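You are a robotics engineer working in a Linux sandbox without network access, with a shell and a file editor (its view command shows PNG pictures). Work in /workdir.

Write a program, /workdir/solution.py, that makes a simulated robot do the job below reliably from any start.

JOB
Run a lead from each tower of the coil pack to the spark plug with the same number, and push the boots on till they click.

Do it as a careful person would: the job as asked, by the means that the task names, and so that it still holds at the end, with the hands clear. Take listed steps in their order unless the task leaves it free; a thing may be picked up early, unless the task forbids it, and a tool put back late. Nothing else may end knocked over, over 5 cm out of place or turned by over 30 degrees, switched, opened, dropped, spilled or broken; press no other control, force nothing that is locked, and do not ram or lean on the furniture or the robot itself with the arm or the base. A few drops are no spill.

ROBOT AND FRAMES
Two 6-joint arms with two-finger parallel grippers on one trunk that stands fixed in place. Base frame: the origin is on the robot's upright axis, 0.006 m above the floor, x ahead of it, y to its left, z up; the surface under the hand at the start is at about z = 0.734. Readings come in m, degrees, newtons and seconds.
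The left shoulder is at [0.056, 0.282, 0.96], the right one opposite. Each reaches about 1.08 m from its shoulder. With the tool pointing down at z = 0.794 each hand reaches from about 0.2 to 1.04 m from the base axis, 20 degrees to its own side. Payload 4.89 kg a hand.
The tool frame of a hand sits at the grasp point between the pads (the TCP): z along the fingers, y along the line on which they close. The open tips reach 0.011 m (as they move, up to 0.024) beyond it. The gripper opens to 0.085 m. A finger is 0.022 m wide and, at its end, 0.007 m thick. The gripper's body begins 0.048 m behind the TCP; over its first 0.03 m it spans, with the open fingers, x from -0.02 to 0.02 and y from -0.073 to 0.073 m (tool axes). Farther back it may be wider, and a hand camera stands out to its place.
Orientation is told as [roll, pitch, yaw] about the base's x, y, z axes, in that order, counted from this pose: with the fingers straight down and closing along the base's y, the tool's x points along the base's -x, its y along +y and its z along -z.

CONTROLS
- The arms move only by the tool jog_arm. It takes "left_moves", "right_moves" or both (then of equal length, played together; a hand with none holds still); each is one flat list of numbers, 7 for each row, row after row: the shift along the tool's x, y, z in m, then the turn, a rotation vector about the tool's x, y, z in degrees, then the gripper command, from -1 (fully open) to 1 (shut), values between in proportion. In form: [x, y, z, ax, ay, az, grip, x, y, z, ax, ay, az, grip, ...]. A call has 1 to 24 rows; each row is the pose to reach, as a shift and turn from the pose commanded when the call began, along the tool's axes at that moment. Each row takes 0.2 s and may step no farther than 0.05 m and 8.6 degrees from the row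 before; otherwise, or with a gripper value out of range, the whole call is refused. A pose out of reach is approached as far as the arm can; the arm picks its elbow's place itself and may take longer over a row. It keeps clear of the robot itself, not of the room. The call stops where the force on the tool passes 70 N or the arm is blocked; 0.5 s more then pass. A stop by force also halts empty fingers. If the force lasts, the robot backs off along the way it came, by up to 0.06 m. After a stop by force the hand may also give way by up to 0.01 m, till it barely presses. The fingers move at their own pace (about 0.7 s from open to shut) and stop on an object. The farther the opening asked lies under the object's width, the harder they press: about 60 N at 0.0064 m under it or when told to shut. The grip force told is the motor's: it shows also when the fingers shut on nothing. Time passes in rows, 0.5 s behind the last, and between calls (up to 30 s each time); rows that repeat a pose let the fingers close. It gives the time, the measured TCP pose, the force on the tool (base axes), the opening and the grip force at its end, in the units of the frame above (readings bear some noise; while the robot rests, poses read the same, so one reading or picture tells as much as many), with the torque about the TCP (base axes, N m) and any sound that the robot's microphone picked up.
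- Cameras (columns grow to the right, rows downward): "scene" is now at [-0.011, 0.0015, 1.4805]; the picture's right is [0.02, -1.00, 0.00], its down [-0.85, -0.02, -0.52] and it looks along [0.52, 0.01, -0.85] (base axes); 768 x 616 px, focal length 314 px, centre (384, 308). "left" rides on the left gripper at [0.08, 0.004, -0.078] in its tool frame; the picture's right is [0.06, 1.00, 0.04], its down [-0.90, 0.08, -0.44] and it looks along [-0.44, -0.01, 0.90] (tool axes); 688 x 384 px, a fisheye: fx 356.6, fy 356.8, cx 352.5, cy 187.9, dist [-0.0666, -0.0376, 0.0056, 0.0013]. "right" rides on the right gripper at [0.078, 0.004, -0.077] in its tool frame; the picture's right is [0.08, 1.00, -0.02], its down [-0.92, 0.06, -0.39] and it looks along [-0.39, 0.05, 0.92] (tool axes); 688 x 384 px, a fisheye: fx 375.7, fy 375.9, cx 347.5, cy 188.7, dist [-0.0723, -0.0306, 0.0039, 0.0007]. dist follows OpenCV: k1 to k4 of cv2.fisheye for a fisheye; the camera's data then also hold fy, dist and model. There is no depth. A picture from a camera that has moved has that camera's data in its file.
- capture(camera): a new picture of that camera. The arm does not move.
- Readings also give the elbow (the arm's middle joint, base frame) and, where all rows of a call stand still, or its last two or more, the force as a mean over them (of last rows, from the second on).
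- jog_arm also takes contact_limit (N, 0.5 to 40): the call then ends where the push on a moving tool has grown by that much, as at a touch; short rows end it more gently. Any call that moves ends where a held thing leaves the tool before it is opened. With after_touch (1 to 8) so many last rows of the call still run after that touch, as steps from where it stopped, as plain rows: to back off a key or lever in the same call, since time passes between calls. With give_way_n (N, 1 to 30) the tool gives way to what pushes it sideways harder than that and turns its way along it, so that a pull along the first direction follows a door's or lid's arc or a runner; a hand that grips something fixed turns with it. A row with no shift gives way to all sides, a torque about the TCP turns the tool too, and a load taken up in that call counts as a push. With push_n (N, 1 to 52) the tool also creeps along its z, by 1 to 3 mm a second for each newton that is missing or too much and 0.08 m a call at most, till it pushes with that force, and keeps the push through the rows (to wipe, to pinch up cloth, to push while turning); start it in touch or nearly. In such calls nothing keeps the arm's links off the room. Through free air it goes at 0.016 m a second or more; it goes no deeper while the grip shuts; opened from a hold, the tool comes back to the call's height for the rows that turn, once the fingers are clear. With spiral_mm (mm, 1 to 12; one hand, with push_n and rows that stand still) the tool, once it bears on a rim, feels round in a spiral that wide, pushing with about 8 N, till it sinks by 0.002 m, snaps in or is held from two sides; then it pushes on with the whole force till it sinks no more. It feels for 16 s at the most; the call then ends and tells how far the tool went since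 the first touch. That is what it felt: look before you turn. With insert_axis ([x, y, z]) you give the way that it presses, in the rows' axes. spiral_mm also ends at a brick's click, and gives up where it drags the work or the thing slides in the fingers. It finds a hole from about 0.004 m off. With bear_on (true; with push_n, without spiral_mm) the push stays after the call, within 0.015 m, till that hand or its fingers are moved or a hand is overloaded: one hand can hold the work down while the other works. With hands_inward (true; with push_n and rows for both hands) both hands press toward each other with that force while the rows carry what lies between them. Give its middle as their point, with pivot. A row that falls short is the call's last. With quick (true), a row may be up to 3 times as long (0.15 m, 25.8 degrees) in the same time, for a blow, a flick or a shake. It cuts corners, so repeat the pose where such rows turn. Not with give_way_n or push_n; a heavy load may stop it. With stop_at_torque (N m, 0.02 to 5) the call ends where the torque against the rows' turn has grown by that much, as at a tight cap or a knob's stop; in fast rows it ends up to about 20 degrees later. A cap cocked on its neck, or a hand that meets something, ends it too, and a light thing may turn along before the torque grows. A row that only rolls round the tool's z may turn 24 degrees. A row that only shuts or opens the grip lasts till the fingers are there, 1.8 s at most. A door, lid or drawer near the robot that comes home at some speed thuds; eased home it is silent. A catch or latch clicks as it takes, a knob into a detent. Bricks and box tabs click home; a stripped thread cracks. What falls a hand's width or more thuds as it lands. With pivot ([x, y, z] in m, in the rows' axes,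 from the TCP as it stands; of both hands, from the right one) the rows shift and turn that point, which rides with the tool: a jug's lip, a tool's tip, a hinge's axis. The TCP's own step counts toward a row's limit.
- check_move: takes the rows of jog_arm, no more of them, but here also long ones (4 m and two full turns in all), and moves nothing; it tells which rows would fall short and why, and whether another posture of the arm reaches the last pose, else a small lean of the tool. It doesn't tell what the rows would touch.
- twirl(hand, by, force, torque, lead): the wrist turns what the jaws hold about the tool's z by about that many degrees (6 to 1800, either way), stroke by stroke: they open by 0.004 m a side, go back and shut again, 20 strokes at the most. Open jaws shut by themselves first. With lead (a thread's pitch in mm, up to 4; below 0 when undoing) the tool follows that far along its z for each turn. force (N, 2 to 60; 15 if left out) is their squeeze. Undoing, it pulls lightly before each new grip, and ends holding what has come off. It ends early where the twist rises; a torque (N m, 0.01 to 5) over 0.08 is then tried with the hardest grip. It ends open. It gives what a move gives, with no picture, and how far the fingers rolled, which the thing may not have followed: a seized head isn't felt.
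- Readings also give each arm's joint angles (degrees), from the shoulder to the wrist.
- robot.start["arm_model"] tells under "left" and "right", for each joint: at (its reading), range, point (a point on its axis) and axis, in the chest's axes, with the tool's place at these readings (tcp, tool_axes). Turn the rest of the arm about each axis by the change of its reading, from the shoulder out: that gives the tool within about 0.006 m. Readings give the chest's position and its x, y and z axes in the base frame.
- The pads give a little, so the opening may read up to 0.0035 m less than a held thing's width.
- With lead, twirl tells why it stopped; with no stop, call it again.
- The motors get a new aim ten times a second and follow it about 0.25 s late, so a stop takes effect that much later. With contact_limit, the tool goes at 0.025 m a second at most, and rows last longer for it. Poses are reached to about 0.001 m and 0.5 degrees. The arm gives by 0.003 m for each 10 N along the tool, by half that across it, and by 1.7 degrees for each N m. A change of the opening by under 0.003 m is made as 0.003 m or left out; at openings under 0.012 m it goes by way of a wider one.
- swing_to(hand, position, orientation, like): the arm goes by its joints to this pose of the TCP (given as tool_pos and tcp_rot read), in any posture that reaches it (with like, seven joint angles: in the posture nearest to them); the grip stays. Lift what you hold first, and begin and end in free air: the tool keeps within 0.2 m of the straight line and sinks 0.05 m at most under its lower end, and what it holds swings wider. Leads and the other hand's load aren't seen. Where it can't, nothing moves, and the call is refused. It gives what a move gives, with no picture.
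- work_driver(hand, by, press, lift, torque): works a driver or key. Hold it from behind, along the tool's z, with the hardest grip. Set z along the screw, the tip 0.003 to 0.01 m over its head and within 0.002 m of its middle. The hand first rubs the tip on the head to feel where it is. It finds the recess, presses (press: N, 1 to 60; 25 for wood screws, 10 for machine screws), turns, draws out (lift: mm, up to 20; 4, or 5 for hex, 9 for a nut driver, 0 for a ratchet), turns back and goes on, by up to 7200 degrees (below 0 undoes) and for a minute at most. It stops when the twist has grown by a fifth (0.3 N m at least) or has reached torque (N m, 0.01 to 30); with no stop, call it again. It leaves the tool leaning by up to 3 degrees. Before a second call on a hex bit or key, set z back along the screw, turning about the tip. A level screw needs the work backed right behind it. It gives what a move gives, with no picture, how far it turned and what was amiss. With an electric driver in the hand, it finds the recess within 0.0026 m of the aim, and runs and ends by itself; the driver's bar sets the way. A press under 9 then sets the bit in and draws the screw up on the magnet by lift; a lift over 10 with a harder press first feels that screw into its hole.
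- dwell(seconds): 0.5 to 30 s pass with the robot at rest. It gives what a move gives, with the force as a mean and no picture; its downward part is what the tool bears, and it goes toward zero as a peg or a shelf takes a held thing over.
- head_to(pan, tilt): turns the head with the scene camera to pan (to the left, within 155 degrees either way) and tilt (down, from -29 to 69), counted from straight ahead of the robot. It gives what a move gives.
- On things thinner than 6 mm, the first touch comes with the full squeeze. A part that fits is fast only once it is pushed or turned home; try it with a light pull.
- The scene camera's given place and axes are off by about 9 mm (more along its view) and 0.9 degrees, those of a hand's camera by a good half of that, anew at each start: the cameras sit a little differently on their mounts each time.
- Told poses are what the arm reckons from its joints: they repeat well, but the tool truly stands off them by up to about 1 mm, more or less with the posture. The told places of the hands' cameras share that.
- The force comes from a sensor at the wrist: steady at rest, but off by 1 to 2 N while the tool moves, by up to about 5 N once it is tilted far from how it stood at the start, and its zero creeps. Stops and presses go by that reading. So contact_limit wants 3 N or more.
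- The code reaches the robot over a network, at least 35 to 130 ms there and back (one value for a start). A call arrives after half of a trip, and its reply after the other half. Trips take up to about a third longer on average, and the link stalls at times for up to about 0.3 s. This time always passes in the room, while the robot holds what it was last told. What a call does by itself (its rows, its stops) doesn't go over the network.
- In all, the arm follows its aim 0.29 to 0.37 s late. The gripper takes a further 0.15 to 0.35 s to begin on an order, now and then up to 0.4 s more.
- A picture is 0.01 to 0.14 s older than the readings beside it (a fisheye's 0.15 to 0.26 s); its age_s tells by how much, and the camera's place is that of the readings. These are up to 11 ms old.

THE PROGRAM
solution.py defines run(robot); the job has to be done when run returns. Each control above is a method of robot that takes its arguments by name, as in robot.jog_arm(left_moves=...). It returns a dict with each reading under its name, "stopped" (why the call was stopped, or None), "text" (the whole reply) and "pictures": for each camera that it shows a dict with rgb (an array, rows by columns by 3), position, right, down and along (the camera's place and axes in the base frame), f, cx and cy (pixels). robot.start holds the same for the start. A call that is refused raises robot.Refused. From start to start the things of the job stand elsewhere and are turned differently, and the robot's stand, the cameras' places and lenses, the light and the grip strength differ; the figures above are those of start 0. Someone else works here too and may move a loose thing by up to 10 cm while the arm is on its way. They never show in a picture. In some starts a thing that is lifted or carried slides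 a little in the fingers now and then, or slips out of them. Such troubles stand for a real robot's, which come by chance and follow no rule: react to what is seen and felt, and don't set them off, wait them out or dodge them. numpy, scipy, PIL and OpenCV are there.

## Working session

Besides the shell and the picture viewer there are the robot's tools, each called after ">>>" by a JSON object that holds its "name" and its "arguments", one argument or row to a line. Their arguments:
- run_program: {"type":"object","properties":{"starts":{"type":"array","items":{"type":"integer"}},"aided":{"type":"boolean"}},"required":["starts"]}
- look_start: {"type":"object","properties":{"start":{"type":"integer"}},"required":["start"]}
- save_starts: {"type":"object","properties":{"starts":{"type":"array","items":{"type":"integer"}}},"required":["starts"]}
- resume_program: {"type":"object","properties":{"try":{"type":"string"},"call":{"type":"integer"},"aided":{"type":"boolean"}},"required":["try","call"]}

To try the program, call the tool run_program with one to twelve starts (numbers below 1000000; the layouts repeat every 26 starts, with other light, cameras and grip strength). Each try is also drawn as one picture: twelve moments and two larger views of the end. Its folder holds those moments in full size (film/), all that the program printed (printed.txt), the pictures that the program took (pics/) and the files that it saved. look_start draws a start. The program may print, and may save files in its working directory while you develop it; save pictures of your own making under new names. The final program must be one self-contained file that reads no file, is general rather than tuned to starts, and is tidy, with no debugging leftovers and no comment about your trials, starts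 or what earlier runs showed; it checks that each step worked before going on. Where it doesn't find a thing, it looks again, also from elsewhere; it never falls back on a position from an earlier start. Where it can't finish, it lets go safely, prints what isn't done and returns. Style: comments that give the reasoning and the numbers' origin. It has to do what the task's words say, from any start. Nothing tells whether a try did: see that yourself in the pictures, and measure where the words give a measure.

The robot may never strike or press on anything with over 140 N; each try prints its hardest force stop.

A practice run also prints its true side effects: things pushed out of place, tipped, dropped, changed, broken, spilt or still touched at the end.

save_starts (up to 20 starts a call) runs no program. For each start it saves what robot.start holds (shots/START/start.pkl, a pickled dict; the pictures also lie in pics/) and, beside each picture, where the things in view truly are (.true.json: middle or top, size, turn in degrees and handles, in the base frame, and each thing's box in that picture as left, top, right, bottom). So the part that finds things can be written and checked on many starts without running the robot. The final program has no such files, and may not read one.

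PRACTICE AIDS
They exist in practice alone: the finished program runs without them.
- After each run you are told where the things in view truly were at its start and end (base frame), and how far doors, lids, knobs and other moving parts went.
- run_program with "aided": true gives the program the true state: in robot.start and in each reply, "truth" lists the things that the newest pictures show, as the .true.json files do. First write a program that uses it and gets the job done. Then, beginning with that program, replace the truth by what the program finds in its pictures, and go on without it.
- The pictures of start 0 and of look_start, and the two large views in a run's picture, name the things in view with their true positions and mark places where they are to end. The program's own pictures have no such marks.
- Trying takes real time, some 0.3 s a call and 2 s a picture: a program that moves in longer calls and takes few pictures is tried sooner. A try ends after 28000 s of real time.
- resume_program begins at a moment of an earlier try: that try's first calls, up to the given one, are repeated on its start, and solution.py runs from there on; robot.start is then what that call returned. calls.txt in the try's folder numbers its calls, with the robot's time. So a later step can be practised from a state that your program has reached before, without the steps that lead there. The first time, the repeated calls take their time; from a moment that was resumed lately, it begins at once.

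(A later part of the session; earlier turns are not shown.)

```bash
cd /workdir && cat parts/10_head.py parts/20_rig.py
```

```text
"""Fit the four plug leads between the coil pack and the spark plugs.

Outline
  1. The head camera finds the engine roughly. That fixes the "bench frame", in which all else is
     reckoned: origin on the bench under the middle of the cylinder head's front face, x into that
     face (the way a boot is pushed), y to the left, z up. Lengths are in m, angles in degrees.
  2. Both hand cameras are calibrated on the bench's stains. They then measure and read the number
     labels, which give the places of the plugs and towers (both called "posts" below).
  3. Round by round the hand cameras survey the leads. A boot that the fingers can't get at is
     first moved to a free place. Then each hand takes one boot of a lead, a light pull proves that
     they belong together, and both boots are pushed on till they click and tried with a light pull.
"""
import copy
import functools
import itertools

import cv2
import numpy as np
from scipy import ndimage, sparse
from scipy.optimize import least_squares, linear_sum_assignment
from scipy.sparse.csgraph import dijkstra
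from scipy.spatial import cKDTree
from scipy.spatial.transform import Rotation

HANDS = ("left", "right")           # the left hand serves the plugs, the right hand the towers
SIDE = {"left": 1, "right": -1}
POST_NAME = {"left": "plug", "right": "tower"}
X, Y, Z = np.eye(3)

# Sizes of the parts, measured in calibrated close-up pictures. Places are always found anew.
ROW_MIDDLE = {"left": 0.0, "right": -0.32}      # y of the middle of each row of posts
MIDDLE = -0.16                                  # and of the two rows together
ROW_PITCH = {"left": 0.08, "right": 0.04}
LABEL_SIZE = {"left": (0.024, 0.024), "right": (0.023, 0.021)}
LABEL_OVER_POST = {"left": 0.031, "right": 0.0275}
POST_HEIGHT = 0.060
POST_TIP = 0.049                    # a post's tip stands this far out of the labelled face
POST_SEAT = 0.0205                  # and the mouth of a seated boot this far
CABLE_LENGTHS = (0.329, 0.487)      # one lead is short, three are long
CABLE_RADIUS = 0.0035
BOOT_RADIUS = 0.009
BOOT_HALF = 0.025                   # half a boot's length

# The gripper, from the robot's description.
FULL_OPEN = 0.085
FINGER_HALF_WIDTH = 0.011
FINGER_THICKNESS = 0.007
TOOL_DOWN = np.diag([-1.0, 1.0, -1.0])


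class GiveUp(Exception):
    """The job can't be carried on."""


# ---------------------------------------------------------------------------------------------
# Geometry and cameras
# ---------------------------------------------------------------------------------------------

def norm(v):
    return np.linalg.norm(v, axis=-1)


def unit(v):
    return np.asarray(v, float) / (norm(v)[..., None] + 1e-12)


def turn(roll=0.0, pitch=0.0, yaw=0.0):
    return Rotation.from_euler("xyz", [roll, pitch, yaw], degrees=True).as_matrix()


def tool_axes(roll=0.0, pitch=0.0, yaw=0.0):
    """The tool's axes as columns. At yaw 0 its -x points ahead and its camera is behind it."""
    return turn(roll, pitch, yaw) @ TOOL_DOWN


def drawn_back(position, axes, lift):
    """A tool pose drawn back along the fingers till it is `lift` higher."""
    return position + lift * axes[:, 2] / axes[2, 2], axes


def heading(v):
    return np.degrees(np.arctan2(v[1], v[0]))


def wrap(angle):
    return (angle + 180.0) % 360.0 - 180.0


def level_grid(xs, ys, z):
    gx, gy = np.meshgrid(xs, ys, indexing="ij")
    return np.stack([gx, gy, np.full_like(gx, z)], -1)


def peak(score):
    """Height and place (row, column, between pixels) of a map's maximum; 0 if that is on its rim."""
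    r, c = np.unravel_index(score.argmax(), score.shape)
    if not (0 < r < score.shape[0] - 1 and 0 < c < score.shape[1] - 1):
        return 0.0, np.array([r, c], float)
    shift = [0.5 * (a - b) / min(a - 2 * m + b, -1e-9)
             for a, m, b in (score[r - 1:r + 2, c], score[r, c - 1:c + 2])]
    return score[r, c], np.array([r, c]) + shift


class Camera:
    """A picture with its lens and its pose (axes: right, down, along, as columns)."""

    def __init__(self, name, data):
        self.name = name
        self.rgb = np.asarray(data["rgb"])
        self.pos = np.array(data["position"], float)
        u, _, vt = np.linalg.svd(np.array([data["right"], data["down"], data["along"]], float).T)
        self.axes = u @ vt
        self.focal = np.array([data["f"], data.get("fy", data["f"])])
        self.centre = np.array([data["cx"], data["cy"]])
        self.dist = np.array(data["dist"], float) if data.get("model") == "fisheye" else None

    def remounted(self, error):
        """The same picture from a camera shifted and turned (radians) along its own axes."""
        other = copy.copy(self)
        other.pos = self.pos + self.axes @ error[:3]
        other.axes = self.axes @ Rotation.from_rotvec(error[3:]).as_matrix()
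        return other

    def in_frame(self, origin, axes):
        other = copy.copy(self)
        other.pos = (self.pos - origin) @ axes
        other.axes = axes.T @ self.axes
        return other

    def _stretch(self, angle):
        k, a2 = self.dist, angle * angle
        return 1 + a2 * (k[0] + a2 * (k[1] + a2 * (k[2] + a2 * k[3])))

    def project(self, points):
        q = (np.asarray(points, float) - self.pos) @ self.axes
        if self.dist is None:
            return q[..., :2] / np.maximum(q[..., 2:], 1e-3) * self.focal + self.centre
        radius = norm(q[..., :2]) + 1e-12
        angle = np.arctan2(radius, q[..., 2])
        # Past the picture's rim (1.15 rad) the lens polynomial would fold back, so it is held.
        scale = angle * self._stretch(np.minimum(angle, 1.15)) / radius
        return q[..., :2] * scale[..., None] * self.focal + self.centre

    def sample(self, image, points):
        """The values of an image of this camera's size where the given points appear."""
        return read_pixels(image, self.project(points))


def read_pixels(image, pixels):
    """Interpolated values at an array of pixels (column, row); zero outside the image."""
    flat = pixels.reshape(-1, pixels.shape[-2], 2).astype(np.float32)
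    values = cv2.remap(image, flat, None, cv2.INTER_LINEAR)
    return values.reshape(pixels.shape[:-1] + image.shape[2:])


def finger_reach(opening):
    """How far the tips stand beyond the TCP: they swing on 57 mm links from 0.011 to 0.024."""
    return np.sqrt(0.057 ** 2 - (opening / 2 - 0.006) ** 2) - 0.033


def gripper_boxes(opening):
    """The gripper as boxes (low corner, high corner) in tool axes: pads, links and body."""
    tip, gap = finger_reach(opening), opening / 2
    knuckle = 0.063 + 0.12 * opening
    middle = (gap + 0.033 + knuckle) / 2
    half = [(FINGER_HALF_WIDTH, gap, gap + FINGER_THICKNESS, tip - 0.038, tip),
            (0.008, gap, gap + 0.014, tip - 0.038, tip - 0.012),
            (0.020, min(gap, 0.03), gap + 0.033, tip - 0.055, tip - 0.038),
            (0.020, 0.005, middle, tip - 0.070, tip - 0.055),
            (0.020, 0.0, knuckle, -0.090, tip - 0.070)]
    boxes = [((-0.053, -0.040, -0.200), (0.040, 0.040, -0.078))]
    for x, y0, y1, z0, z1 in half:
        boxes += [((-x, y0, z0), (x, y1, z1)), ((-x, -y1, z0), (x, -y0, z1))]
    return np.array(boxes)


def box_points(low, high, step):
    """Points spread through a box, its corners included."""
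    ticks = [np.linspace(a, b, int(np.ceil((b - a) / step)) + 1) for a, b in zip(low, high)]
    return np.stack(np.meshgrid(*ticks), -1).reshape(-1, 3)


# ---------------------------------------------------------------------------------------------
# The robot, seen from the bench frame
# ---------------------------------------------------------------------------------------------

class Rig:
    MAX_ROWS = 24

    def __init__(self, robot):
        self.robot = robot
        self.reply = robot.start
        self.origin, self.axes = np.zeros(3), np.eye(3)     # the bench frame in the base frame
        self.opening = {hand: FULL_OPEN for hand in HANDS}  # as commanded
        self.aim = {}                                       # where each TCP is told to be
        self.clicks = 0                                     # how many have been heard so far
        self.mount_error = {name: np.zeros(6) for name in HANDS + ("scene",)}
        self.told_mount = {
            hand: Camera(hand, robot.start["pictures"][hand]).in_frame(*self.pose(hand))
            for hand in HANDS}

    def shift_frame(self, origin, yaw):
        """Move the working frame to a place and heading given in the present one."""
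        self.origin = self.origin + self.axes @ origin
        self.axes = self.axes @ turn(yaw=yaw)

    def pose(self, hand):
        position = (np.array(self.reply[hand + "_tool_pos"]) - self.origin) @ self.axes
        return position, self.axes.T @ tool_axes(*self.reply[hand + "_tcp_rot"])

    def force(self, hand):
        return np.array(self.reply[hand + "_ft_force"]) @ self.axes

    def width(self, hand):
        return self.reply[hand + "_grip_width"]

    def mount(self, hand):
        """The hand's camera in tool axes."""
        return self.told_mount[hand].remounted(self.mount_error[hand])

    def raw_picture(self, name):
        return Camera(name, self.robot.capture(camera=name)["pictures"][name])

    def corrected(self, raw):
        return raw.remounted(self.mount_error[raw.name]).in_frame(self.origin, self.axes)

    def picture(self, name):
        return self.corrected(self.raw_picture(name))

    def rest(self, seconds=0.5):
        self.reply = self.robot.dwell(seconds=seconds)

    def _as_moves(self, rows):
        return {hand + "_moves": [float(value) for row in hand_rows
                                  for value in (*row, 1 - 2 * self.opening[hand] / FULL_OPEN)]
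                for hand, hand_rows in rows.items()}

    def jog(self, rows, **options):
        """Play rows of (shift, turn) for each hand named; True if nothing stopped them."""
        self.reply = self.robot.jog_arm(**self._as_moves(rows), **options)
        self.clicks += any(line.startswith("heard") and ("snap" in line or "click" in line)
                           for line in self.reply["text"].splitlines())
        return not self.reply["stopped"]

    def _way_to(self, hand, goal):
        position, axes = self.pose(hand)
        twist = Rotation.from_matrix(axes.T @ goal[1]).as_rotvec(degrees=True)
        return np.r_[(goal[0] - position) @ axes, twist]

    def _part_way(self, hand, goal, share):
        position, axes = self.pose(hand)
        way = share * self._way_to(hand, goal)
        return position + axes @ way[:3], axes @ Rotation.from_rotvec(way[3:], True).as_matrix()

    def move(self, goals, step=0.04, settle=0, **options):
        """Move the hands together in straight lines to {hand: (position, axes)}.

        `step` is the longest row; turns are slowed in proportion, down to 3 degrees a row.
        `settle` rows at rest follow. True if the hands got there and nothing stopped them.
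        """
        self.aim = {hand: aim for hand, aim in self.aim.items() if hand not in goals}
        step_turn = np.clip(step * 300, 3.0, 8.0)
        left_over = np.inf
        while True:
            ways = {hand: self._way_to(hand, goal) for hand, goal in goals.items()}
            if left_over <= self.MAX_ROWS:
                return all(norm(way[:3]) < 0.008 and norm(way[3:]) < 4 for way in ways.values())
            count = max(1, *(int(np.ceil(max(norm(way[:3]) / step, norm(way[3:]) / step_turn)))
                             for way in ways.values()))
            if count >= left_over:
                return False        # no nearer than before the last call: out of reach
            shares = np.minimum(np.arange(1, count + settle + 1) / count, 1)[:self.MAX_ROWS]
            if not self.jog({hand: np.outer(shares, way) for hand, way in ways.items()}, **options):
                return False
            left_over = count

    def travel(self, goals, **options):
        """Like move, but round the zone under each shoulder that the hand can't enter."""
        for _ in range(3):
            margin, share = min((self.reach_margin(hand, *self._part_way(hand, goal, share)), share)
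                                for hand, goal in goals.items() for share in (0.25, 0.5, 0.75))
            if margin > 0:
                break
            if not self.move({hand: self.within_reach(hand, *self._part_way(hand, goal, share), 0.02)
                              for hand, goal in goals.items()}, **options):
                return False
        return self.move(goals, **options)

    def nudge(self, hand, shift, rows=1):
        """Shift the hand's aim. Against something fixed, that changes the force, not the place."""
        aim = self.aim.get(hand, self.pose(hand)[0]) + shift
        way = np.r_[shift @ self.pose(hand)[1], 0, 0, 0]
        went = self.jog({hand: np.outer(np.arange(1, rows + 1) / rows, way)})
        self.aim[hand] = aim if went else self.pose(hand)[0]     # after a stop the arm gives way
        return went

    def relax(self, hand):
        """After nudges, bring the aim back to where the hand is, which takes the force off."""
        self.nudge(hand, self.pose(hand)[0] - self.aim[hand], rows=3)

    def set_opening(self, openings):
        self.opening.update(openings)
        self.jog({hand: np.zeros((2, 6)) for hand in openings})

    def shoulder(self, hand):
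        """Where the arm's first two joint axes meet."""
        start = self.robot.start
        in_base = np.add(start["chest position"], start["arm_model"][hand]["point"][0])
        return (in_base - self.origin) @ self.axes

    def reach_margin(self, hand, position, axes):
        """How far tool places (one or many, same axes) lie inside the arm's working range.

        Link lengths are those of the arm model; the inner limits were probed with check_move.
        """
        wrist = position - 0.242 * axes[:, 2] - self.shoulder(hand)
        radius = np.maximum(norm(wrist[..., :2]), 0.135)
        azimuth = np.arctan2(wrist[..., 1], wrist[..., 0]) + SIDE[hand] * np.arcsin(0.134 / radius)
        lean = np.arctan2(np.cos(azimuth) * axes[0, 2] + np.sin(azimuth) * axes[1, 2], -axes[2, 2])
        out = np.sqrt(radius ** 2 - 0.134 ** 2) - 0.1 * np.cos(lean)
        span = np.hypot(out, wrist[..., 2] - 0.1 * np.sin(lean))
        ahead = (self.origin + position @ self.axes.T)[..., 0]
        off_base_plate = np.maximum(ahead - 0.222, position[..., 2] - 0.11)
        # The last joint turns 175 degrees either way; a degree to spare counts as 2 mm.
        roll = 0.002 * (172 - np.abs(heading(-axes[:, 0]) - np.degrees(azimuth)))
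        return np.min([0.812 - span, span - 0.16, out - 0.09, off_base_plate, roll], axis=0)

    def within_reach(self, hand, position, axes, margin=0.01):
        """The pose itself if it is in reach, else the nearest toward or away from the shoulder."""
        outward = unit((position - self.shoulder(hand)) * (1, 1, 0))
        choices = position + np.outer(sorted(np.arange(-30, 31) / 100, key=abs), outward)
        return choices[np.argmax(self.reach_margin(hand, choices, axes) > margin)], axes

    def viewing_pose(self, hand, eye, tilt, yaw):
        """The tool pose that puts the camera at or near `eye`, looking `tilt` up from plumb."""
        mount = self.mount(hand)
        own_tilt = np.degrees(np.arctan2(-mount.axes[0, 2], mount.axes[2, 2]))
        axes = tool_axes(pitch=own_tilt - tilt, yaw=yaw)
        return self.within_reach(hand, np.asarray(eye) - axes @ mount.pos, axes)

    def look(self, views):
        """Raw pictures from {hand: (eye, tilt, yaw)}."""
        # Pictures are up to 0.26 s old, so two rows at rest come before them.
        goals = {hand: self.viewing_pose(hand, *view) for hand, view in views.items()}
        if not self.travel(goals, settle=2):
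            self.rest()
        return [self.raw_picture(hand) for hand in views]

    def clear_view(self, hand, opening):
        """1 where the hand's camera sees past its own fingers and inside its picture circle."""
        mount = self.mount(hand)
        rows, columns = np.indices(mount.rgb.shape[:2])
        radius = norm((np.stack([columns, rows], -1) - mount.centre) / mount.focal)
        mask = (radius < 0.88).astype(np.uint8)
        for low, high in gripper_boxes(opening)[1:]:
            pixels = mount.project(box_points(low - 0.002, high + 0.002, 0.01))
            cv2.fillConvexPoly(mask, cv2.convexHull(pixels.astype(np.int32)), 0)
        return mask.astype(np.float32)
```

```bash
cd /workdir && cat parts/50_plan.py
```

```text
# ---------------------------------------------------------------------------------------------
# Planning: where to take hold, and what to move where
# ---------------------------------------------------------------------------------------------

class Grip:
    """A hand's pose for taking a boot or, with boot=None, the cable at `point`.

    The tool's -x points along `yaw`. It leans by `tilt`: sideways, and away from its camera.
    """

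    def __init__(self, hand, point, yaw, tilt=(0, 0), boot=None):
        self.hand, self.point, self.yaw, self.tilt, self.boot = hand, point, yaw, tilt, boot
        self.opening = 0.028 if boot else 0.020
        self.axes = tool_axes(*tilt, yaw)
        # The tips go 6.5 mm past the thing's middle, or as far as the bench lets them.
        corner = np.abs(self.axes[2, :2]) @ (FINGER_HALF_WIDTH, self.opening / 2 + FINGER_THICKNESS)
        past = min(0.0065, (point[2] - corner - 0.0005) / -self.axes[2, 2])
        self.position = point + self.axes[:, 2] * (past - finger_reach(self.opening))

    def pose(self, lift=0.0):
        return drawn_back(self.position, self.axes, lift)


@functools.cache
def hand_points(opening, lens):
    """Points all through the gripper and its camera's housing, in tool axes."""
    housing = np.add(lens, [(-0.02, -0.02, -0.03), (0.025, 0.02, 0.01)])
    return np.vstack([box_points(*box, 0.012) for box in (*gripper_boxes(opening), housing)])


class Zone:
    """The patch of bench between some points and the engine, rounded out to a convex shape."""
    OUTWARD = np.transpose([turn(yaw=yaw)[:, 0] for yaw in range(90, 271, 10)])

    def __init__(self, points):
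        self.bounds = (np.vstack(points) @ self.OUTWARD).max(0)

    def clearance(self, points):
        """How far points lie outside; below 0 inside."""
        return (points @ self.OUTWARD - self.bounds).max(-1)


class Scene:
    """What one survey showed."""
    LOOP_HEIGHT = 0.025     # cable above this height hangs in the air

    def __init__(self, rig, posts, edges, bench, fitted, loose, visits):
        self.rig, self.edges, self.fitted, self.loose = rig, edges, fitted, loose
        self.visits = np.reshape(visits, (-1, 3))
        cable = bench.cable_points()
        traced = np.vstack([lead.line for lead in fitted + loose] + [X])
        self.stray = cable[cKDTree(traced[:, :2]).query(cable[:, :2])[0] > 0.009]
        # The posts and the fitted leads overhang part of the bench. When all are fitted, each
        # bows out like half an ellipse, up to 0.12 m beyond its boots.
        self.tips = [post - POST_TIP * X for post in posts.values()]
        overhead = self.tips + [lead.line for lead in fitted]
        angles = np.linspace(0, np.pi, 40)[:, None]
        bows = [(plug + tower) / 2 + (plug - tower) / 2 * np.cos(angles)
                - (POST_SEAT + 2 * BOOT_HALF + 0.12 * np.sin(angles)) * X
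                for plug, tower in ([posts[hand, number] for hand in HANDS] for number in DIGITS)]
        self.covered, self.needed = Zone(overhead), Zone(overhead + bows)

    # ----- how the leads lie -----

    def obstacles(self, lead):
        """All cable but this lead's, as points on its middle line; a boot counts as three strands."""
        strands = level_grid(np.linspace(-0.018, 0.023, 10), (-0.0055, 0, 0.0055), 0.0055)
        others = [other for other in self.fitted + self.loose if other is not lead]
        return np.vstack([self.stray, X] + [other.course for other in others]
                         + [boot.place(strands.reshape(-1, 3))
                            for other in others for boot in other.boots.values() if boot])

    def burden(self, lead):
        """How many loose leads would be lifted along with this one."""
        return sum(lead.lies_under(other) for other in self.loose if other is not lead)

    def trapped(self, lead):
        return any(lead.lies_under(other) for other in self.fitted)

    def in_the_way(self, lead):
        """Whether fitting another lead first could shut this one in."""
        if any(self.grip_on(lead, hand) is None for hand in HANDS):
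            return self.needed.clearance(lead.line).min() < 0.03
        return self.needed.clearance(lead.ends).min() < 0.03

    def way_out(self, lead, grips):
        """How far these grips must draw the lead toward the robot till nothing hangs over it."""
        zone = self.covered if self.trapped(lead) else Zone(self.tips)
        way = 0.0
        while zone.clearance(lead.line - way * X).min() < 0.01 and all(
                self.rig.reach_margin(hand, grip.position - way * X, grip.axes) > 0.015
                for hand, grip in grips.items()):
            way += 0.01
        return way

    # ----- taking hold -----

    def visits_near(self, point):
        return np.sum(norm(self.visits - point) < 0.02)

    def reachable(self, hand, position, axes, opening):
        """Whether the arm gets there with gripper and camera 4 mm clear of the engine."""
        if self.rig.reach_margin(hand, np.array([position, position + 0.1 * Z]), axes).min() < 0.004:
            return False
        points = position + hand_points(opening, tuple(self.rig.told_mount[hand].pos)) @ axes.T
        points = points[points[:, 0] > -POST_TIP - 0.004, None]
        low, high = engine_boxes().swapaxes(0, 1)
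        return not np.all((points > low - 0.004) & (points < high + 0.004), axis=-1).any()

    def crowded(self, grip, obstacles):
        """Whether a finger would land on other cable, or a hanging cable be lifted along."""
        along, across, _ = np.abs((obstacles - grip.point) @ turn(yaw=grip.yaw)).T
        under = (along < FINGER_HALF_WIDTH + CABLE_RADIUS + 0.002) \
            & (across < grip.opening / 2 + FINGER_THICKNESS + CABLE_RADIUS + 0.002) \
            & (obstacles[:, 2] > grip.point[2] - 0.012)
        over = (along < 0.03) & (across < 0.035) \
            & (obstacles[:, 2] > max(self.LOOP_HEIGHT, grip.point[2]))
        return np.sum(under | over) > 1

    def grip_on(self, lead, hand):
        """The grip by which the hand can fit its end of the lead, other leads apart; or None."""
        boot = lead.boots[hand]
        if boot is None or abs(boot.axis[2]) > 0.25 or self.visits_near(boot.centre) >= 2 \
                or abs(heading(boot.axis) - 90 * SIDE[hand]) > 100 \
                or self.covered.clearance(boot.centre) < 0 and self.trapped(lead):
            return None
        grip = Grip(hand, boot.centre, heading(boot.axis), boot=boot)
        return grip if self.reachable(hand, *grip.pose(), grip.opening) else None

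    def free_grips(self, lead):
        """{hand: grip} for those ends of the lead that can be taken as things lie."""
        grips = {hand: self.grip_on(lead, hand) for hand in HANDS}
        return {hand: grip for hand, grip in grips.items()
                if grip and not self.crowded(grip, self.obstacles(lead))}

    def handle_for(self, lead, end):
        """(cost, grip): the best hold by which to drag one end of a lead, as near it as can be."""
        course = lead.course[::SIDE[end]]
        spots = [(0.04 + 0.005 * k, course[k], heading(course[k - 3] - course[k + 3]), None)
                 for k in range(4, len(course) - 4, 2)]
        spots += [(0.0 if hand == end else lead.length, boot.centre, heading(boot.axis), boot)
                  for hand, boot in lead.boots.items() if boot]
        obstacles, trapped, options = self.obstacles(lead), self.trapped(lead), []
        for distance, point, yaw, boot in spots:
            cost = distance + 0.15 * self.visits_near(point) \
                + 0.5 * self.crowded(Grip(end, point, yaw, boot=boot), obstacles) \
                + 0.5 * (trapped and self.covered.clearance(point) < 0.02)
            # At a greater tilt a finger meets the bench before the pads have a hold.
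            tilts = [(0, 8, -8, 16, -16), (0, 10, 20, 30)] if boot else [(0, 5, -5), (0, 8, 16)]
            for hand, way, *tilt in itertools.product(HANDS, (yaw, wrap(yaw + 180)), *tilts):
                across = SIDE[hand] * (self.rig.shoulder(hand) - point)[1]
                strain = 0.003 * np.abs(tilt).sum() + 0.01 * (way * SIDE[hand] < 0) \
                    + max(0.05 * across, across - 0.45)     # farther across, the arms would meet
                options.append((cost + strain, Grip(hand, point, way, tilt, boot)))
        for cost, grip in sorted(options, key=lambda option: option[0]):
            if all(self.reachable(grip.hand, *grip.pose(lift), grip.opening)
                   for lift in (0, 0.03, 0.06)):
                return cost, grip
        return np.inf, None

    # ----- finding room -----

    def drawback(self, lead, places, swing, zone):
        """By how much (m) each of many places of a lead falls short of leaving it free to take.

        A place is given by the two boots' centres, followed by points along the cable.
        """
        front, right = self.edges
        x, y, _ = places.T
        others = [other for other in self.loose if other is not lead]
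        cables, boots, waiting = (cKDTree(np.vstack(points + [X])[:, :2]) for points in (
            [self.obstacles(lead)], [other.ends for other in others],
            [other.line for other in others if other in self.waiting]))
        gaps = cables.query(places[..., :2], distance_upper_bound=0.04)[0]
        shortfalls = [4 * (front + 0.02 - x.min(0)), 4 * (right + 0.04 - y.min(0)),
                      y.max(0) - 0.38, x.max(0) + 0.06,
                      -0.3 * np.minimum(zone.clearance(places), 0).mean(1),
                      3 * np.maximum(0.02 - gaps, 0).mean(1),
                      0.04 - boots.query(places[..., :2])[0].min(1),
                      4 * (0.025 - waiting.query(places[..., :2])[0].min(1))]
        for k, (hand, boot) in enumerate(lead.boots.items()):
            axes = tool_axes(yaw=(heading(boot.axis) if boot else 90 * SIDE[hand]) + swing)
            reach = self.rig.reach_margin(hand, places[:, k] * (1, 1, 0) + 0.026 * Z, axes)
            # Lying across, the gripper's body needs 0.07 m of room in front of the posts.
            by_posts = np.min([x[k] + 0.122, 0.22 - y[k], y[k] + 0.45], axis=0)
            shortfalls += [by_posts, 2 * (0.025 - reach), 0.05 - zone.clearance(places[:, k]),
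                           0.04 - gaps[:, k]]
        return np.maximum(shortfalls, 0).sum(0)

    def waiting(self):
        return [lead for lead in self.loose if self.in_the_way(lead)]

    def dragged(self, pivot, arms, shifts, swing):
        """Where a lead's points end for each of many shifts of one hand, and how unsure that is.

        A limp lead would trail like a towed cart (a tractrix). This one is stiff, and friction
        bends it back only as far as a cantilever: by about 16 mm at 0.17 m from the fingers.
        """
        length, distance = norm(arms), norm(shifts)[:, None]
        bearing = np.arctan2(arms[:, 1], arms[:, 0])
        askew = bearing - np.arctan2(-shifts[:, 1:2], -shifts[:, :1])
        trail = 2 * np.arctan(np.tan(askew / 2) * np.exp(-distance / (length + 1e-6))) - askew
        lag = np.clip(np.radians(wrap(np.degrees(trail) - swing)), *np.outer((-3.2, 3.2), length ** 2))
        bearing = bearing + np.radians(swing) + lag
        places = pivot + shifts[:, None] \
            + length[:, None] * np.dstack([np.cos(bearing), np.sin(bearing), 0 * bearing])
        # A long end that is pushed buckles, to either side; that must not be over the bench's edge.
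        pushed = np.clip(length - norm(arms - shifts[:, None]), 0, None) * (length / 0.3) ** 2
        by_edge = np.minimum(places[..., 0], (pivot + arms)[:, 0]) < self.edges[0] + 0.05
        doubt = (pushed * (0.3 + 3 * by_edge) + 0.03 * np.abs(lag)).max(1) + 0.08 * distance[:, 0]
        if self.fitted:
            doubt += np.maximum(0.04 - self.covered.clearance(pivot + shifts), 0)
        return places, doubt

    def room_for(self, lead, grips, zone):
        """The best place outside a zone for a lead held by these grips.

        Returns what it gains against the present place, what it leaves to be wished, and the
        hands' poses there.
        """
        pivot = np.mean([grip.point for grip in grips.values()], axis=0) * (1, 1, 0)
        arms = (np.vstack([lead.ends, lead.line[::5]]) - pivot) * (1, 1, 0)
        shifts = level_grid(np.arange(-20, 15) / 100, np.arange(-22, 23, 2) / 100, 0.0).reshape(-1, 3)
        shifts = shifts[norm(shifts) > 0.015]
        options = []
        for swing in range(-30, 31, 5):
            if len(grips) == 2:
                places = pivot + shifts[:, None] + arms @ turn(yaw=swing).T
                cost = 0.05 * norm(shifts) + 0.0002 * abs(swing)
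            else:
                places, cost = self.dragged(pivot, arms, shifts, swing)
            cost += self.drawback(lead, places, swing, zone)
            options += [(value, swing, *shift) for value, shift in zip(cost, shifts)]
        present = self.drawback(lead, (pivot + arms)[None], 0, zone)[0]
        for cost, swing, *shift in sorted(options)[:500]:
            poses = {hand: (pivot + shift + turn(yaw=swing) @ (grip.position - pivot)
                            + (BOOT_RADIUS + 0.003 - grip.point[2]) * Z, turn(yaw=swing) @ grip.axes)
                     for hand, grip in grips.items()}
            if all(abs(grip.yaw + swing) < 175 and self.reachable(hand, *poses[hand], grip.opening)
                   for hand, grip in grips.items()):
                return present - cost, cost, poses
        return -np.inf, np.inf, None

    def next_step(self, impatient):
        """(lead, grips, poses): move the lead to these poses, or fit it if there are none.

        A fitted lead hangs low over the bench and would shut in the boots under it. So a lead is
        fitted only when no other is in the way. Till then leads are carried off by both boots, and
        one whose boots can't both be taken is first dragged to where they can.
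        """
        grips = {lead: self.free_grips(lead) for lead in self.loose}
        ready = sorted((lead for lead in self.loose if len(grips[lead]) == 2),
                       key=lambda lead: (self.burden(lead), self.needed.clearance(lead.line).mean()))
        log("ready", [(self.loose.index(l), self.burden(l)) for l in ready], "waiting", [self.loose.index(l) for l in self.waiting])
        for lead in ready:
            if impatient or not self.burden(lead) and set(self.waiting) <= {lead}:
                return lead, grips[lead], None
        moves = []
        for lead in ready:
            gain, cost, poses = self.room_for(lead, grips[lead], self.needed)
            if gain > 0.01:
                moves.append((cost - 0.2 * gain + 0.3 * self.burden(lead), lead, grips[lead], poses))
        for lead, end in itertools.product(self.loose, HANDS):
            strain, grip = (0, None) if end in grips[lead] else self.handle_for(lead, end)
            if grip:
                _, cost, poses = self.room_for(lead, {grip.hand: grip}, self.covered)
                if poses:
                    moves.append((cost + 0.03 + 0.2 * strain + 0.03 * self.burden(lead),
                                  lead, {grip.hand: grip}, poses))
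        log("moves", [(round(m[0], 3), self.loose.index(m[1]), len(m[2])) for m in moves])
        if moves:
            return min(moves, key=lambda move: move[0])[1:]
        return (ready[0], grips[ready[0]], None) if ready else None
```

```bash
cd /workdir && sed -n 1,330p parts/60_work.py
```

```text
# ---------------------------------------------------------------------------------------------
# The work
# ---------------------------------------------------------------------------------------------

# Views are {hand: (eye, tilt, yaw)}. The labels are seen from steep to flat, for their depth.
LABEL_VIEWS = [{"left": ((x, aside, z), tilt, 0),
                "right": ((x, ROW_MIDDLE["right"] - aside / 2, z), tilt, 0)}
               for x, aside, z, tilt in ((-0.12, 0.0, 0.31, 33), (-0.17, 0.05, 0.26, 50),
                                         (-0.21, -0.04, 0.21, 63))]
# Low and turned views set a camera's own shift and turn apart from the bench's height.
CALIBRATION_VIEWS = [{hand: ((x, MIDDLE + SIDE[hand] * out, z), tilt, SIDE[hand] * yaw)
                      for hand in HANDS}
                     for x, out, z, tilt, yaw in ((-0.25, 0.22, 0.17, 10, 0),
                                                  (-0.20, 0.33, 0.19, 25, -45),
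                                                  (-0.16, 0.30, 0.28, 10, 90),
                                                  (-0.20, 0.25, 0.19, 35, 90))]
# Each spot of the bench shows in six pictures or more, from as many angles across the cables.
SURVEY_VIEWS = [{hand: ((x, MIDDLE + SIDE[hand] * out, 0.33), tilt, 0) for hand in HANDS}
                for x, out, tilt in ((-0.07, 0.24, -8), (-0.13, 0.33, 2), (-0.19, 0.22, 10),
                                     (-0.25, 0.35, 18), (-0.31, 0.30, 25), (-0.37, 0.22, 32))]
# If those leave nothing to be done, a second look goes under the engine and farther out.
SEARCH_VIEWS = [{hand: ((x, MIDDLE + SIDE[hand] * out, z), tilt, 0) for hand in HANDS}
                for x, out, z, tilt in ((-0.30, 0.17, 0.22, 45), (-0.24, 0.28, 0.22, 35),
                                        (-0.30, 0.48, 0.30, 22), (-0.20, 0.52, 0.30, 10),
                                        (-0.10, 0.48, 0.30, -5))]
TRAVEL_HEIGHT = 0.20    # of the TCP: the finger tips then clear the cylinder head
CARRY_HEIGHT = 0.117    # a held boot, 17 mm lower, then clears the leads that are already fitted
SET_DOWN_HEIGHT = 0.029  # and here it is 3 mm off the bench


class Fitter:
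    def __init__(self, robot):
        self.rig = Rig(robot)
        self.posts = {}         # (hand, number): where that post leaves its face
        self.edges = None       # x of the bench's front edge, y of its right end
        self.tried = set()      # the posts that a boot has been brought to
        self.fast = set()       # the posts whose boot has clicked on and stood a pull
        self.on_posts = {}      # post: the boot that the last survey saw on it
        self.visits = []        # places where a hand has tried to take hold
        self.strangers = []     # places of pairs of boots that a pull showed not to be joined
        self.held = {}          # hand: the boot in it, in tool axes

    # ----- looking -----

    def set_up(self):
        """Find the engine, calibrate, and read the labels. Returns the pictures of a survey."""
        rig = self.rig
        for pan, tilt in ((None, None), (12, 48), (-12, 52), (25, 60), (0, 42)):
            rig.origin, rig.axes = np.zeros(3), np.eye(3)
            # Straight ahead of the shoulders and high up, the hands hide none of the bench.
            rig.travel({hand: (np.array([0.45, 0.42 * SIDE[hand], 1.15]), tool_axes())
                        for hand in HANDS})
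            if pan is not None:
                rig.robot.head_to(pan=pan, tilt=tilt)
                rig.rest()
            score, origin, yaw = find_engine(rig.picture("scene"))
            if score < 0.25:
                continue
            rig.shift_frame(origin, yaw)
            labels, turned, survey = map(self.pictures, (LABEL_VIEWS, CALIBRATION_VIEWS, SURVEY_VIEWS))
            bare = calibrate(rig, labels + turned + survey)
            if bare is not None and self.find_posts(labels):
                # The patches that were matched lie at least 12 mm inside the bench's edges.
                self.edges = np.percentile((bare - rig.origin) @ rig.axes, 1, axis=0)[:2] - 0.012
                return survey
        raise GiveUp("the plugs and towers were not found")

    def find_posts(self, raws):
        """Each hand measures the row that it will serve, so that its own errors cancel."""
        for hand, reach, swing in (("left", 0.07, 9), ("right", 0.03, 0)):
            cameras = [self.rig.corrected(raw) for raw in raws if raw.name == hand]
            pose = fit_labels(hand, cameras, search_labels(hand, cameras, reach, swing))
            numbers = None if pose is None else read_numbers(hand, cameras[1:], pose)
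            if numbers is None:
                return False
            if hand == "left":
                self.rig.shift_frame(pose[:3] * (1, 1, 0), pose[3])
                pose = pose * (0, 0, 1, 0, 1)
            for number, label in zip(numbers, row_of_labels(*pose)):
                self.posts[hand, number] = label - LABEL_OVER_POST[hand] * Z
            print(f"{POST_NAME[hand]}s from left to right: {numbers}")
        return True

    def pictures(self, views):
        return [raw for view in views for raw in self.rig.look(view)]

    def survey(self, raws):
        """The Scene that these pictures show."""
        rig = self.rig
        bench = BenchMap([rig.corrected(raw) for raw in raws],
                         {hand: rig.clear_view(hand, FULL_OPEN) for hand in HANDS})
        self.on_posts = {post: boot for post in self.tried
                         if (boot := bench.boot_on(self.posts[post]))}
        whole = [number for number in DIGITS
                 if all((hand, number) in self.on_posts for hand in HANDS)]
        boots = [boot for boot in bench.find_boots()
                 if not any(other.covers(boot.centre) for other in self.on_posts.values())]
        boots += [boot for (_, number), boot in self.on_posts.items() if number not in whole]
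        fitted, loose = find_leads(bench, boots, [[self.on_posts[hand, number] for hand in HANDS]
                                                  for number in whole], self.are_strangers)
        return Scene(rig, self.posts, self.edges, bench, fitted, loose, self.visits)

    def are_strangers(self, a, b):
        return any(norm(pair - order).max() < 0.03 for pair in self.strangers
                   for order in ([a.centre, b.centre], [b.centre, a.centre]))

    def look_in_hand(self, hand):
        """The view that the hand's camera has of what the fingers hold, in tool axes."""
        camera = self.rig.mount(hand)
        camera.rgb = self.rig.raw_picture(hand).rgb
        return [(camera, self.rig.clear_view(hand, self.rig.width(hand)))]

    def measure_hold(self, hand, boot):
        """Note how a boot that was just taken lies in the fingers, which have set it square.

        Its height is known here, so the picture tells its size; by that, later ones tell its height.
        """
        boot = boot.in_frame(*self.rig.pose(hand))
        guess = Boot(boot.centre * (1, 0, 1), boot.axis * (1, 0, 1), boot.size)
        boot, found = fit_boot(guess, self.look_in_hand(hand),
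                               (0.003, 0.0005, 0.0001, 0.01, 0.05, 0.02), (0.003, 0.001))
        log("in hand", hand, boot.centre, boot.axis, round(boot.size, 3), round(found, 2))
        self.held[hand] = boot if found > 0.6 else guess

    def check_hold(self, hand):
        """See whether the boot has slid in the fingers since, and if so, where to."""
        view, freedom = self.look_in_hand(hand), np.array([0.005, 0.0001, 0.003, 0.002, 0.1, 0.001])
        unmoved = fit_boot(self.held[hand], view, freedom / 100, (0.002,))[1]
        boot, found = fit_boot(self.held[hand], view, freedom, (0.006, 0.003, 0.001))
        log("in hand", hand, boot.centre, boot.axis, round(unmoved, 2), round(found, 2))
        # So wide a search can catch on something dark behind the boot: it has to do clearly better.
        if found > max(0.55, unmoved + 0.15):
            print(f"the boot has slid in the {hand} hand")
            self.held[hand] = boot

    # ----- taking hold and letting go -----

    def holds(self, hand, radius=BOOT_RADIUS):
        return abs(self.rig.width(hand) - 2 * radius) < 0.004

    def take(self, grips):
        """Come down on the grips {hand: Grip} and shut the fingers; True if all have a hold."""
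        rig = self.rig
        goals = {}
        for hand, grip in grips.items():
            self.visits.append(grip.point)
            rig.opening[hand] = grip.opening
            goals[hand] = rig.within_reach(hand, *grip.pose(TRAVEL_HEIGHT - grip.position[2]), 0.003)
        for hand in set(HANDS) - set(grips):
            aside = SIDE[hand] * max(SIDE[hand] * grip.point[1] + 0.45, 0.3 + MIDDLE * SIDE[hand])
            goals[hand] = rig.within_reach(hand, np.array([-0.16, aside, 0.26]), tool_axes())
        if not (rig.travel(goals)
                and rig.move({hand: grip.pose(0.065) for hand, grip in grips.items()}, 0.03, 2)):
            return False
        for hand, grip in grips.items():
            if grip.boot and grip.boot not in self.on_posts.values():
                # Someone may have moved the lead since the survey.
                view = (rig.picture(hand), rig.clear_view(hand, grip.opening))
                boot, found = fit_boot(grip.boot, [view], (0.003, 0.003, 0.0002, 0.1, 0.01, 0.003),
                                       (0.005, 0.002))
                log("hover", hand, boot.centre - grip.boot.centre, round(found, 2))
                if found < 0.55:
                    return False
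                yaw = grip.yaw + wrap(heading(boot.axis) - heading(grip.boot.axis))
                grips[hand] = Grip(hand, boot.centre, yaw, grip.tilt, boot)
        if rig.move({hand: grip.pose(0.006) for hand, grip in grips.items()}, 0.005, contact_limit=7):
            rig.move({hand: grip.pose() for hand, grip in grips.items()}, 0.002, contact_limit=5)
        if any(norm(rig.pose(hand)[0] - grip.position) > 0.003 for hand, grip in grips.items()):
            return False
        rig.set_opening(dict.fromkeys(grips, 0.0))
        log("widths", [rig.width(h) for h in grips], [rig.force(h) for h in grips])
        return all(self.holds(hand) if grip.boot else rig.width(hand) > 0.003
                   for hand, grip in grips.items())

    def rise(self, heights, step):
        """Draw the hands back along their fingers till they are at least at {hand: height}."""
        rig = self.rig
        lifts = {hand: height - rig.pose(hand)[0][2] for hand, height in heights.items()}
        goals = {hand: drawn_back(*rig.pose(hand), lift) for hand, lift in lifts.items() if lift > 0.01}
        if goals:
            rig.move(goals, step)

    def let_go(self):
        """Release whatever is held, and go up to where the open fingers hide little.

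        At first the fingers open only a little, so as to shove nothing. But a bent cable can then
        wedge its boot askew between the pads, so they open wide once they are a boot's height up.
        """
        rig = self.rig
        shut = [hand for hand in HANDS if rig.opening[hand] == 0]
        if shut:
            rig.set_opening({hand: rig.width(hand) + 0.01 for hand in shut})
            self.rise({hand: rig.pose(hand)[0][2] + 2 * BOOT_RADIUS for hand in shut}, 0.009)
            rig.set_opening(dict.fromkeys(shut, 2 * BOOT_HALF + 0.006))
        self.held = {}
        self.rise(dict.fromkeys(HANDS, CARRY_HEIGHT), 0.015)
        self.rise(dict.fromkeys(HANDS, TRAVEL_HEIGHT), 0.04)
        rig.opening = dict.fromkeys(HANDS, FULL_OPEN)
        rig.travel({hand: rig.within_reach(hand, np.array([-0.14, MIDDLE + 0.26 * SIDE[hand], 0.22]),
                                           tool_axes()) for hand in HANDS})

    def to_height(self, hands, height, limit):
        """Raise or lower the hands on the spot, till they meet more than `limit` (N)."""
        poses = {hand: self.rig.pose(hand) for hand in hands}
        return self.rig.move({hand: (np.r_[position[:2], height], axes) for hand, (position, axes)
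                              in poses.items()}, 0.005, contact_limit=limit)

    def lift(self, scene, lead, grips):
        """Draw a lead held by both boots out from under whatever hangs over it, and raise it."""
        way = scene.way_out(lead, grips)
        for shift in [(0, 0, 0.015), (-way, 0, 0.025)] if way else []:
            if not self.rig.move({hand: (grip.position + shift, grip.axes)
                                  for hand, grip in grips.items()}, 0.005, contact_limit=15):
                return False
        return self.to_height(grips, CARRY_HEIGHT, 15)

    def carry(self, scene, lead, grips, poses):
        """Move a lead by both boots."""
        if not self.take(grips):
            return
        above = {hand: (np.r_[position[:2], CARRY_HEIGHT], axes)
                 for hand, (position, axes) in poses.items()}
        if self.lift(scene, lead, grips):
            self.rig.move(above, 0.015)
        self.to_height(HANDS, SET_DOWN_HEIGHT, 6)

    def drag(self, scene, lead, grips, poses):
        """Move a lead by one hand."""
        if not self.take(grips):
            return
        (hand, grip), = grips.items()
        position, axes = poses[hand]
        on_loops = grip.point[2] > scene.LOOP_HEIGHT and not scene.trapped(lead)
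        height = CARRY_HEIGHT if on_loops else max(0.045, grip.position[2])
        start = np.r_[grip.position[:2], height]
        # Straight out from between the posts first, and only then sideways.
        out = np.r_[min(start[0], max(position[0], -0.11)), start[1:]]
        for pose in ((start, grip.axes), (out, grip.axes), (np.r_[position[:2], height], axes)):
            if not self.rig.move({hand: pose}, 0.005, contact_limit=12):
                break
        self.to_height([hand], position[2], 6)

    # ----- fitting a lead -----

    def tool_pose_for(self, hand, mouth, yaw=0.0):
        """The tool pose that holds the boot level along `yaw`, with its mouth at this place."""
        boot = self.held[hand]
        axes = tool_axes(pitch=-np.degrees(np.arcsin(boot.axis[2])), yaw=yaw)
        return mouth - axes @ boot.mouth, axes

    def stretched_poses(self, length, x, y):
        """Tool poses that hold a lead along the engine, its middle at x, y, with 25 mm of slack."""
        half = length / 2 + BOOT_HALF - 0.0125
        poses = {hand: (np.array([x, y + SIDE[hand] * half, CARRY_HEIGHT]),
                        tool_axes(yaw=90 * SIDE[hand])) for hand in HANDS}
        if x < -0.13 and min(self.rig.reach_margin(hand, *poses[hand]) for hand in HANDS) < 0.01:
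            return self.stretched_poses(length, x + 0.01, y)
        return poses

    def joined(self):
        """Draw the hands apart till the cable is taut: only then does the other hand feel it."""
        rig = self.rig
        home = rig.pose("left")
        apart = unit(home[0] - rig.pose("right")[0])
        idle = rig.force("right")
        rig.nudge("left", 0.012 * apart, rows=2)
        for _ in range(10):
            if not rig.nudge("left", 0.004 * apart):
                break
            log("pull", round(norm(rig.pose("left")[0] - rig.pose("right")[0]), 4), rig.force("right") - idle)
            if (rig.force("right") - idle) @ apart > 2.0:
                break
        taut = (rig.force("right") - idle) @ apart > 2.0
        rig.move({"left": home}, 0.02)
        return taut

    def fit_lead(self, scene, lead, grips, number):
        rig = self.rig
        if not self.take(grips):
            return
        for hand, grip in grips.items():
            self.measure_hold(hand, grip.boot)
        middle = np.mean([self.posts[hand, number][1] for hand in HANDS])
        if not self.lift(scene, lead, grips):
            self.to_height(HANDS, SET_DOWN_HEIGHT, 6)
        elif not rig.travel(self.stretched_poses(lead.length, -0.18, middle), step=0.015):
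            self.lay_down(lead.length)
        elif not self.joined() and all(map(self.holds, HANDS)):
            print("these two boots are not on one lead; putting them back")
            self.strangers.append(np.array([grip.point for grip in grips.values()]))
            rig.travel({hand: grip.pose(0.09) for hand, grip in grips.items()}, step=0.015)
            self.to_height(HANDS, SET_DOWN_HEIGHT, 6)
        elif not (all(map(self.holds, HANDS)) and self.plug_in(number)):
            self.lay_down(lead.length)

    def lay_down(self, length):
        """Lay the lead out straight in front of the fitted ones, with whichever hands hold it."""
        rig = self.rig
        hands = [hand for hand in HANDS if self.holds(hand)]
        print("laying the lead down to take it anew")
        if not hands:
            return
        rig.move({hand: (np.r_[min(position[0], -0.1), position[1:]], axes)
                  for hand in hands for position, axes in [rig.pose(hand)]}, 0.004, contact_limit=25)
        self.to_height(hands, TRAVEL_HEIGHT, 15)
        # A single hand goes on outward as it comes down, so that the loose end is never pushed.
        for out, height in ((0.09, TRAVEL_HEIGHT), (0.16, 0.05)):
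            poses = self.stretched_poses(length, -0.22, MIDDLE + out * sum(map(SIDE.get, hands)))
            rig.travel({hand: (np.r_[poses[hand][0][:2], height], poses[hand][1])
                        for hand in hands}, step=0.01)
        self.to_height(hands, SET_DOWN_HEIGHT, 6)

    def plug_in(self, number):
        """Start the held boots on their posts, then push them home. False if they didn't start."""
        rig = self.rig

        def before_tips(gap, rise):
            return {hand: self.tool_pose_for(
                hand, self.posts[hand, number] + (-POST_TIP - gap, 0, rise)) for hand in HANDS}

        # This far out, the cameras see the boots against the bench, not against the dark engine.
        if not rig.travel({hand: rig.within_reach(hand, *pose) for hand, pose
                           in before_tips(0.125, 0.04).items()}, step=0.015, settle=2):
            return False
        for hand in HANDS:
            self.check_hold(hand)
        if not (rig.move(before_tips(0.008, 0.04), 0.015)
                and rig.move(before_tips(0.008, 0.0), 0.005, contact_limit=12)
                and rig.move(before_tips(0.004, 0.0), 0.004, 1)):
            return False
```

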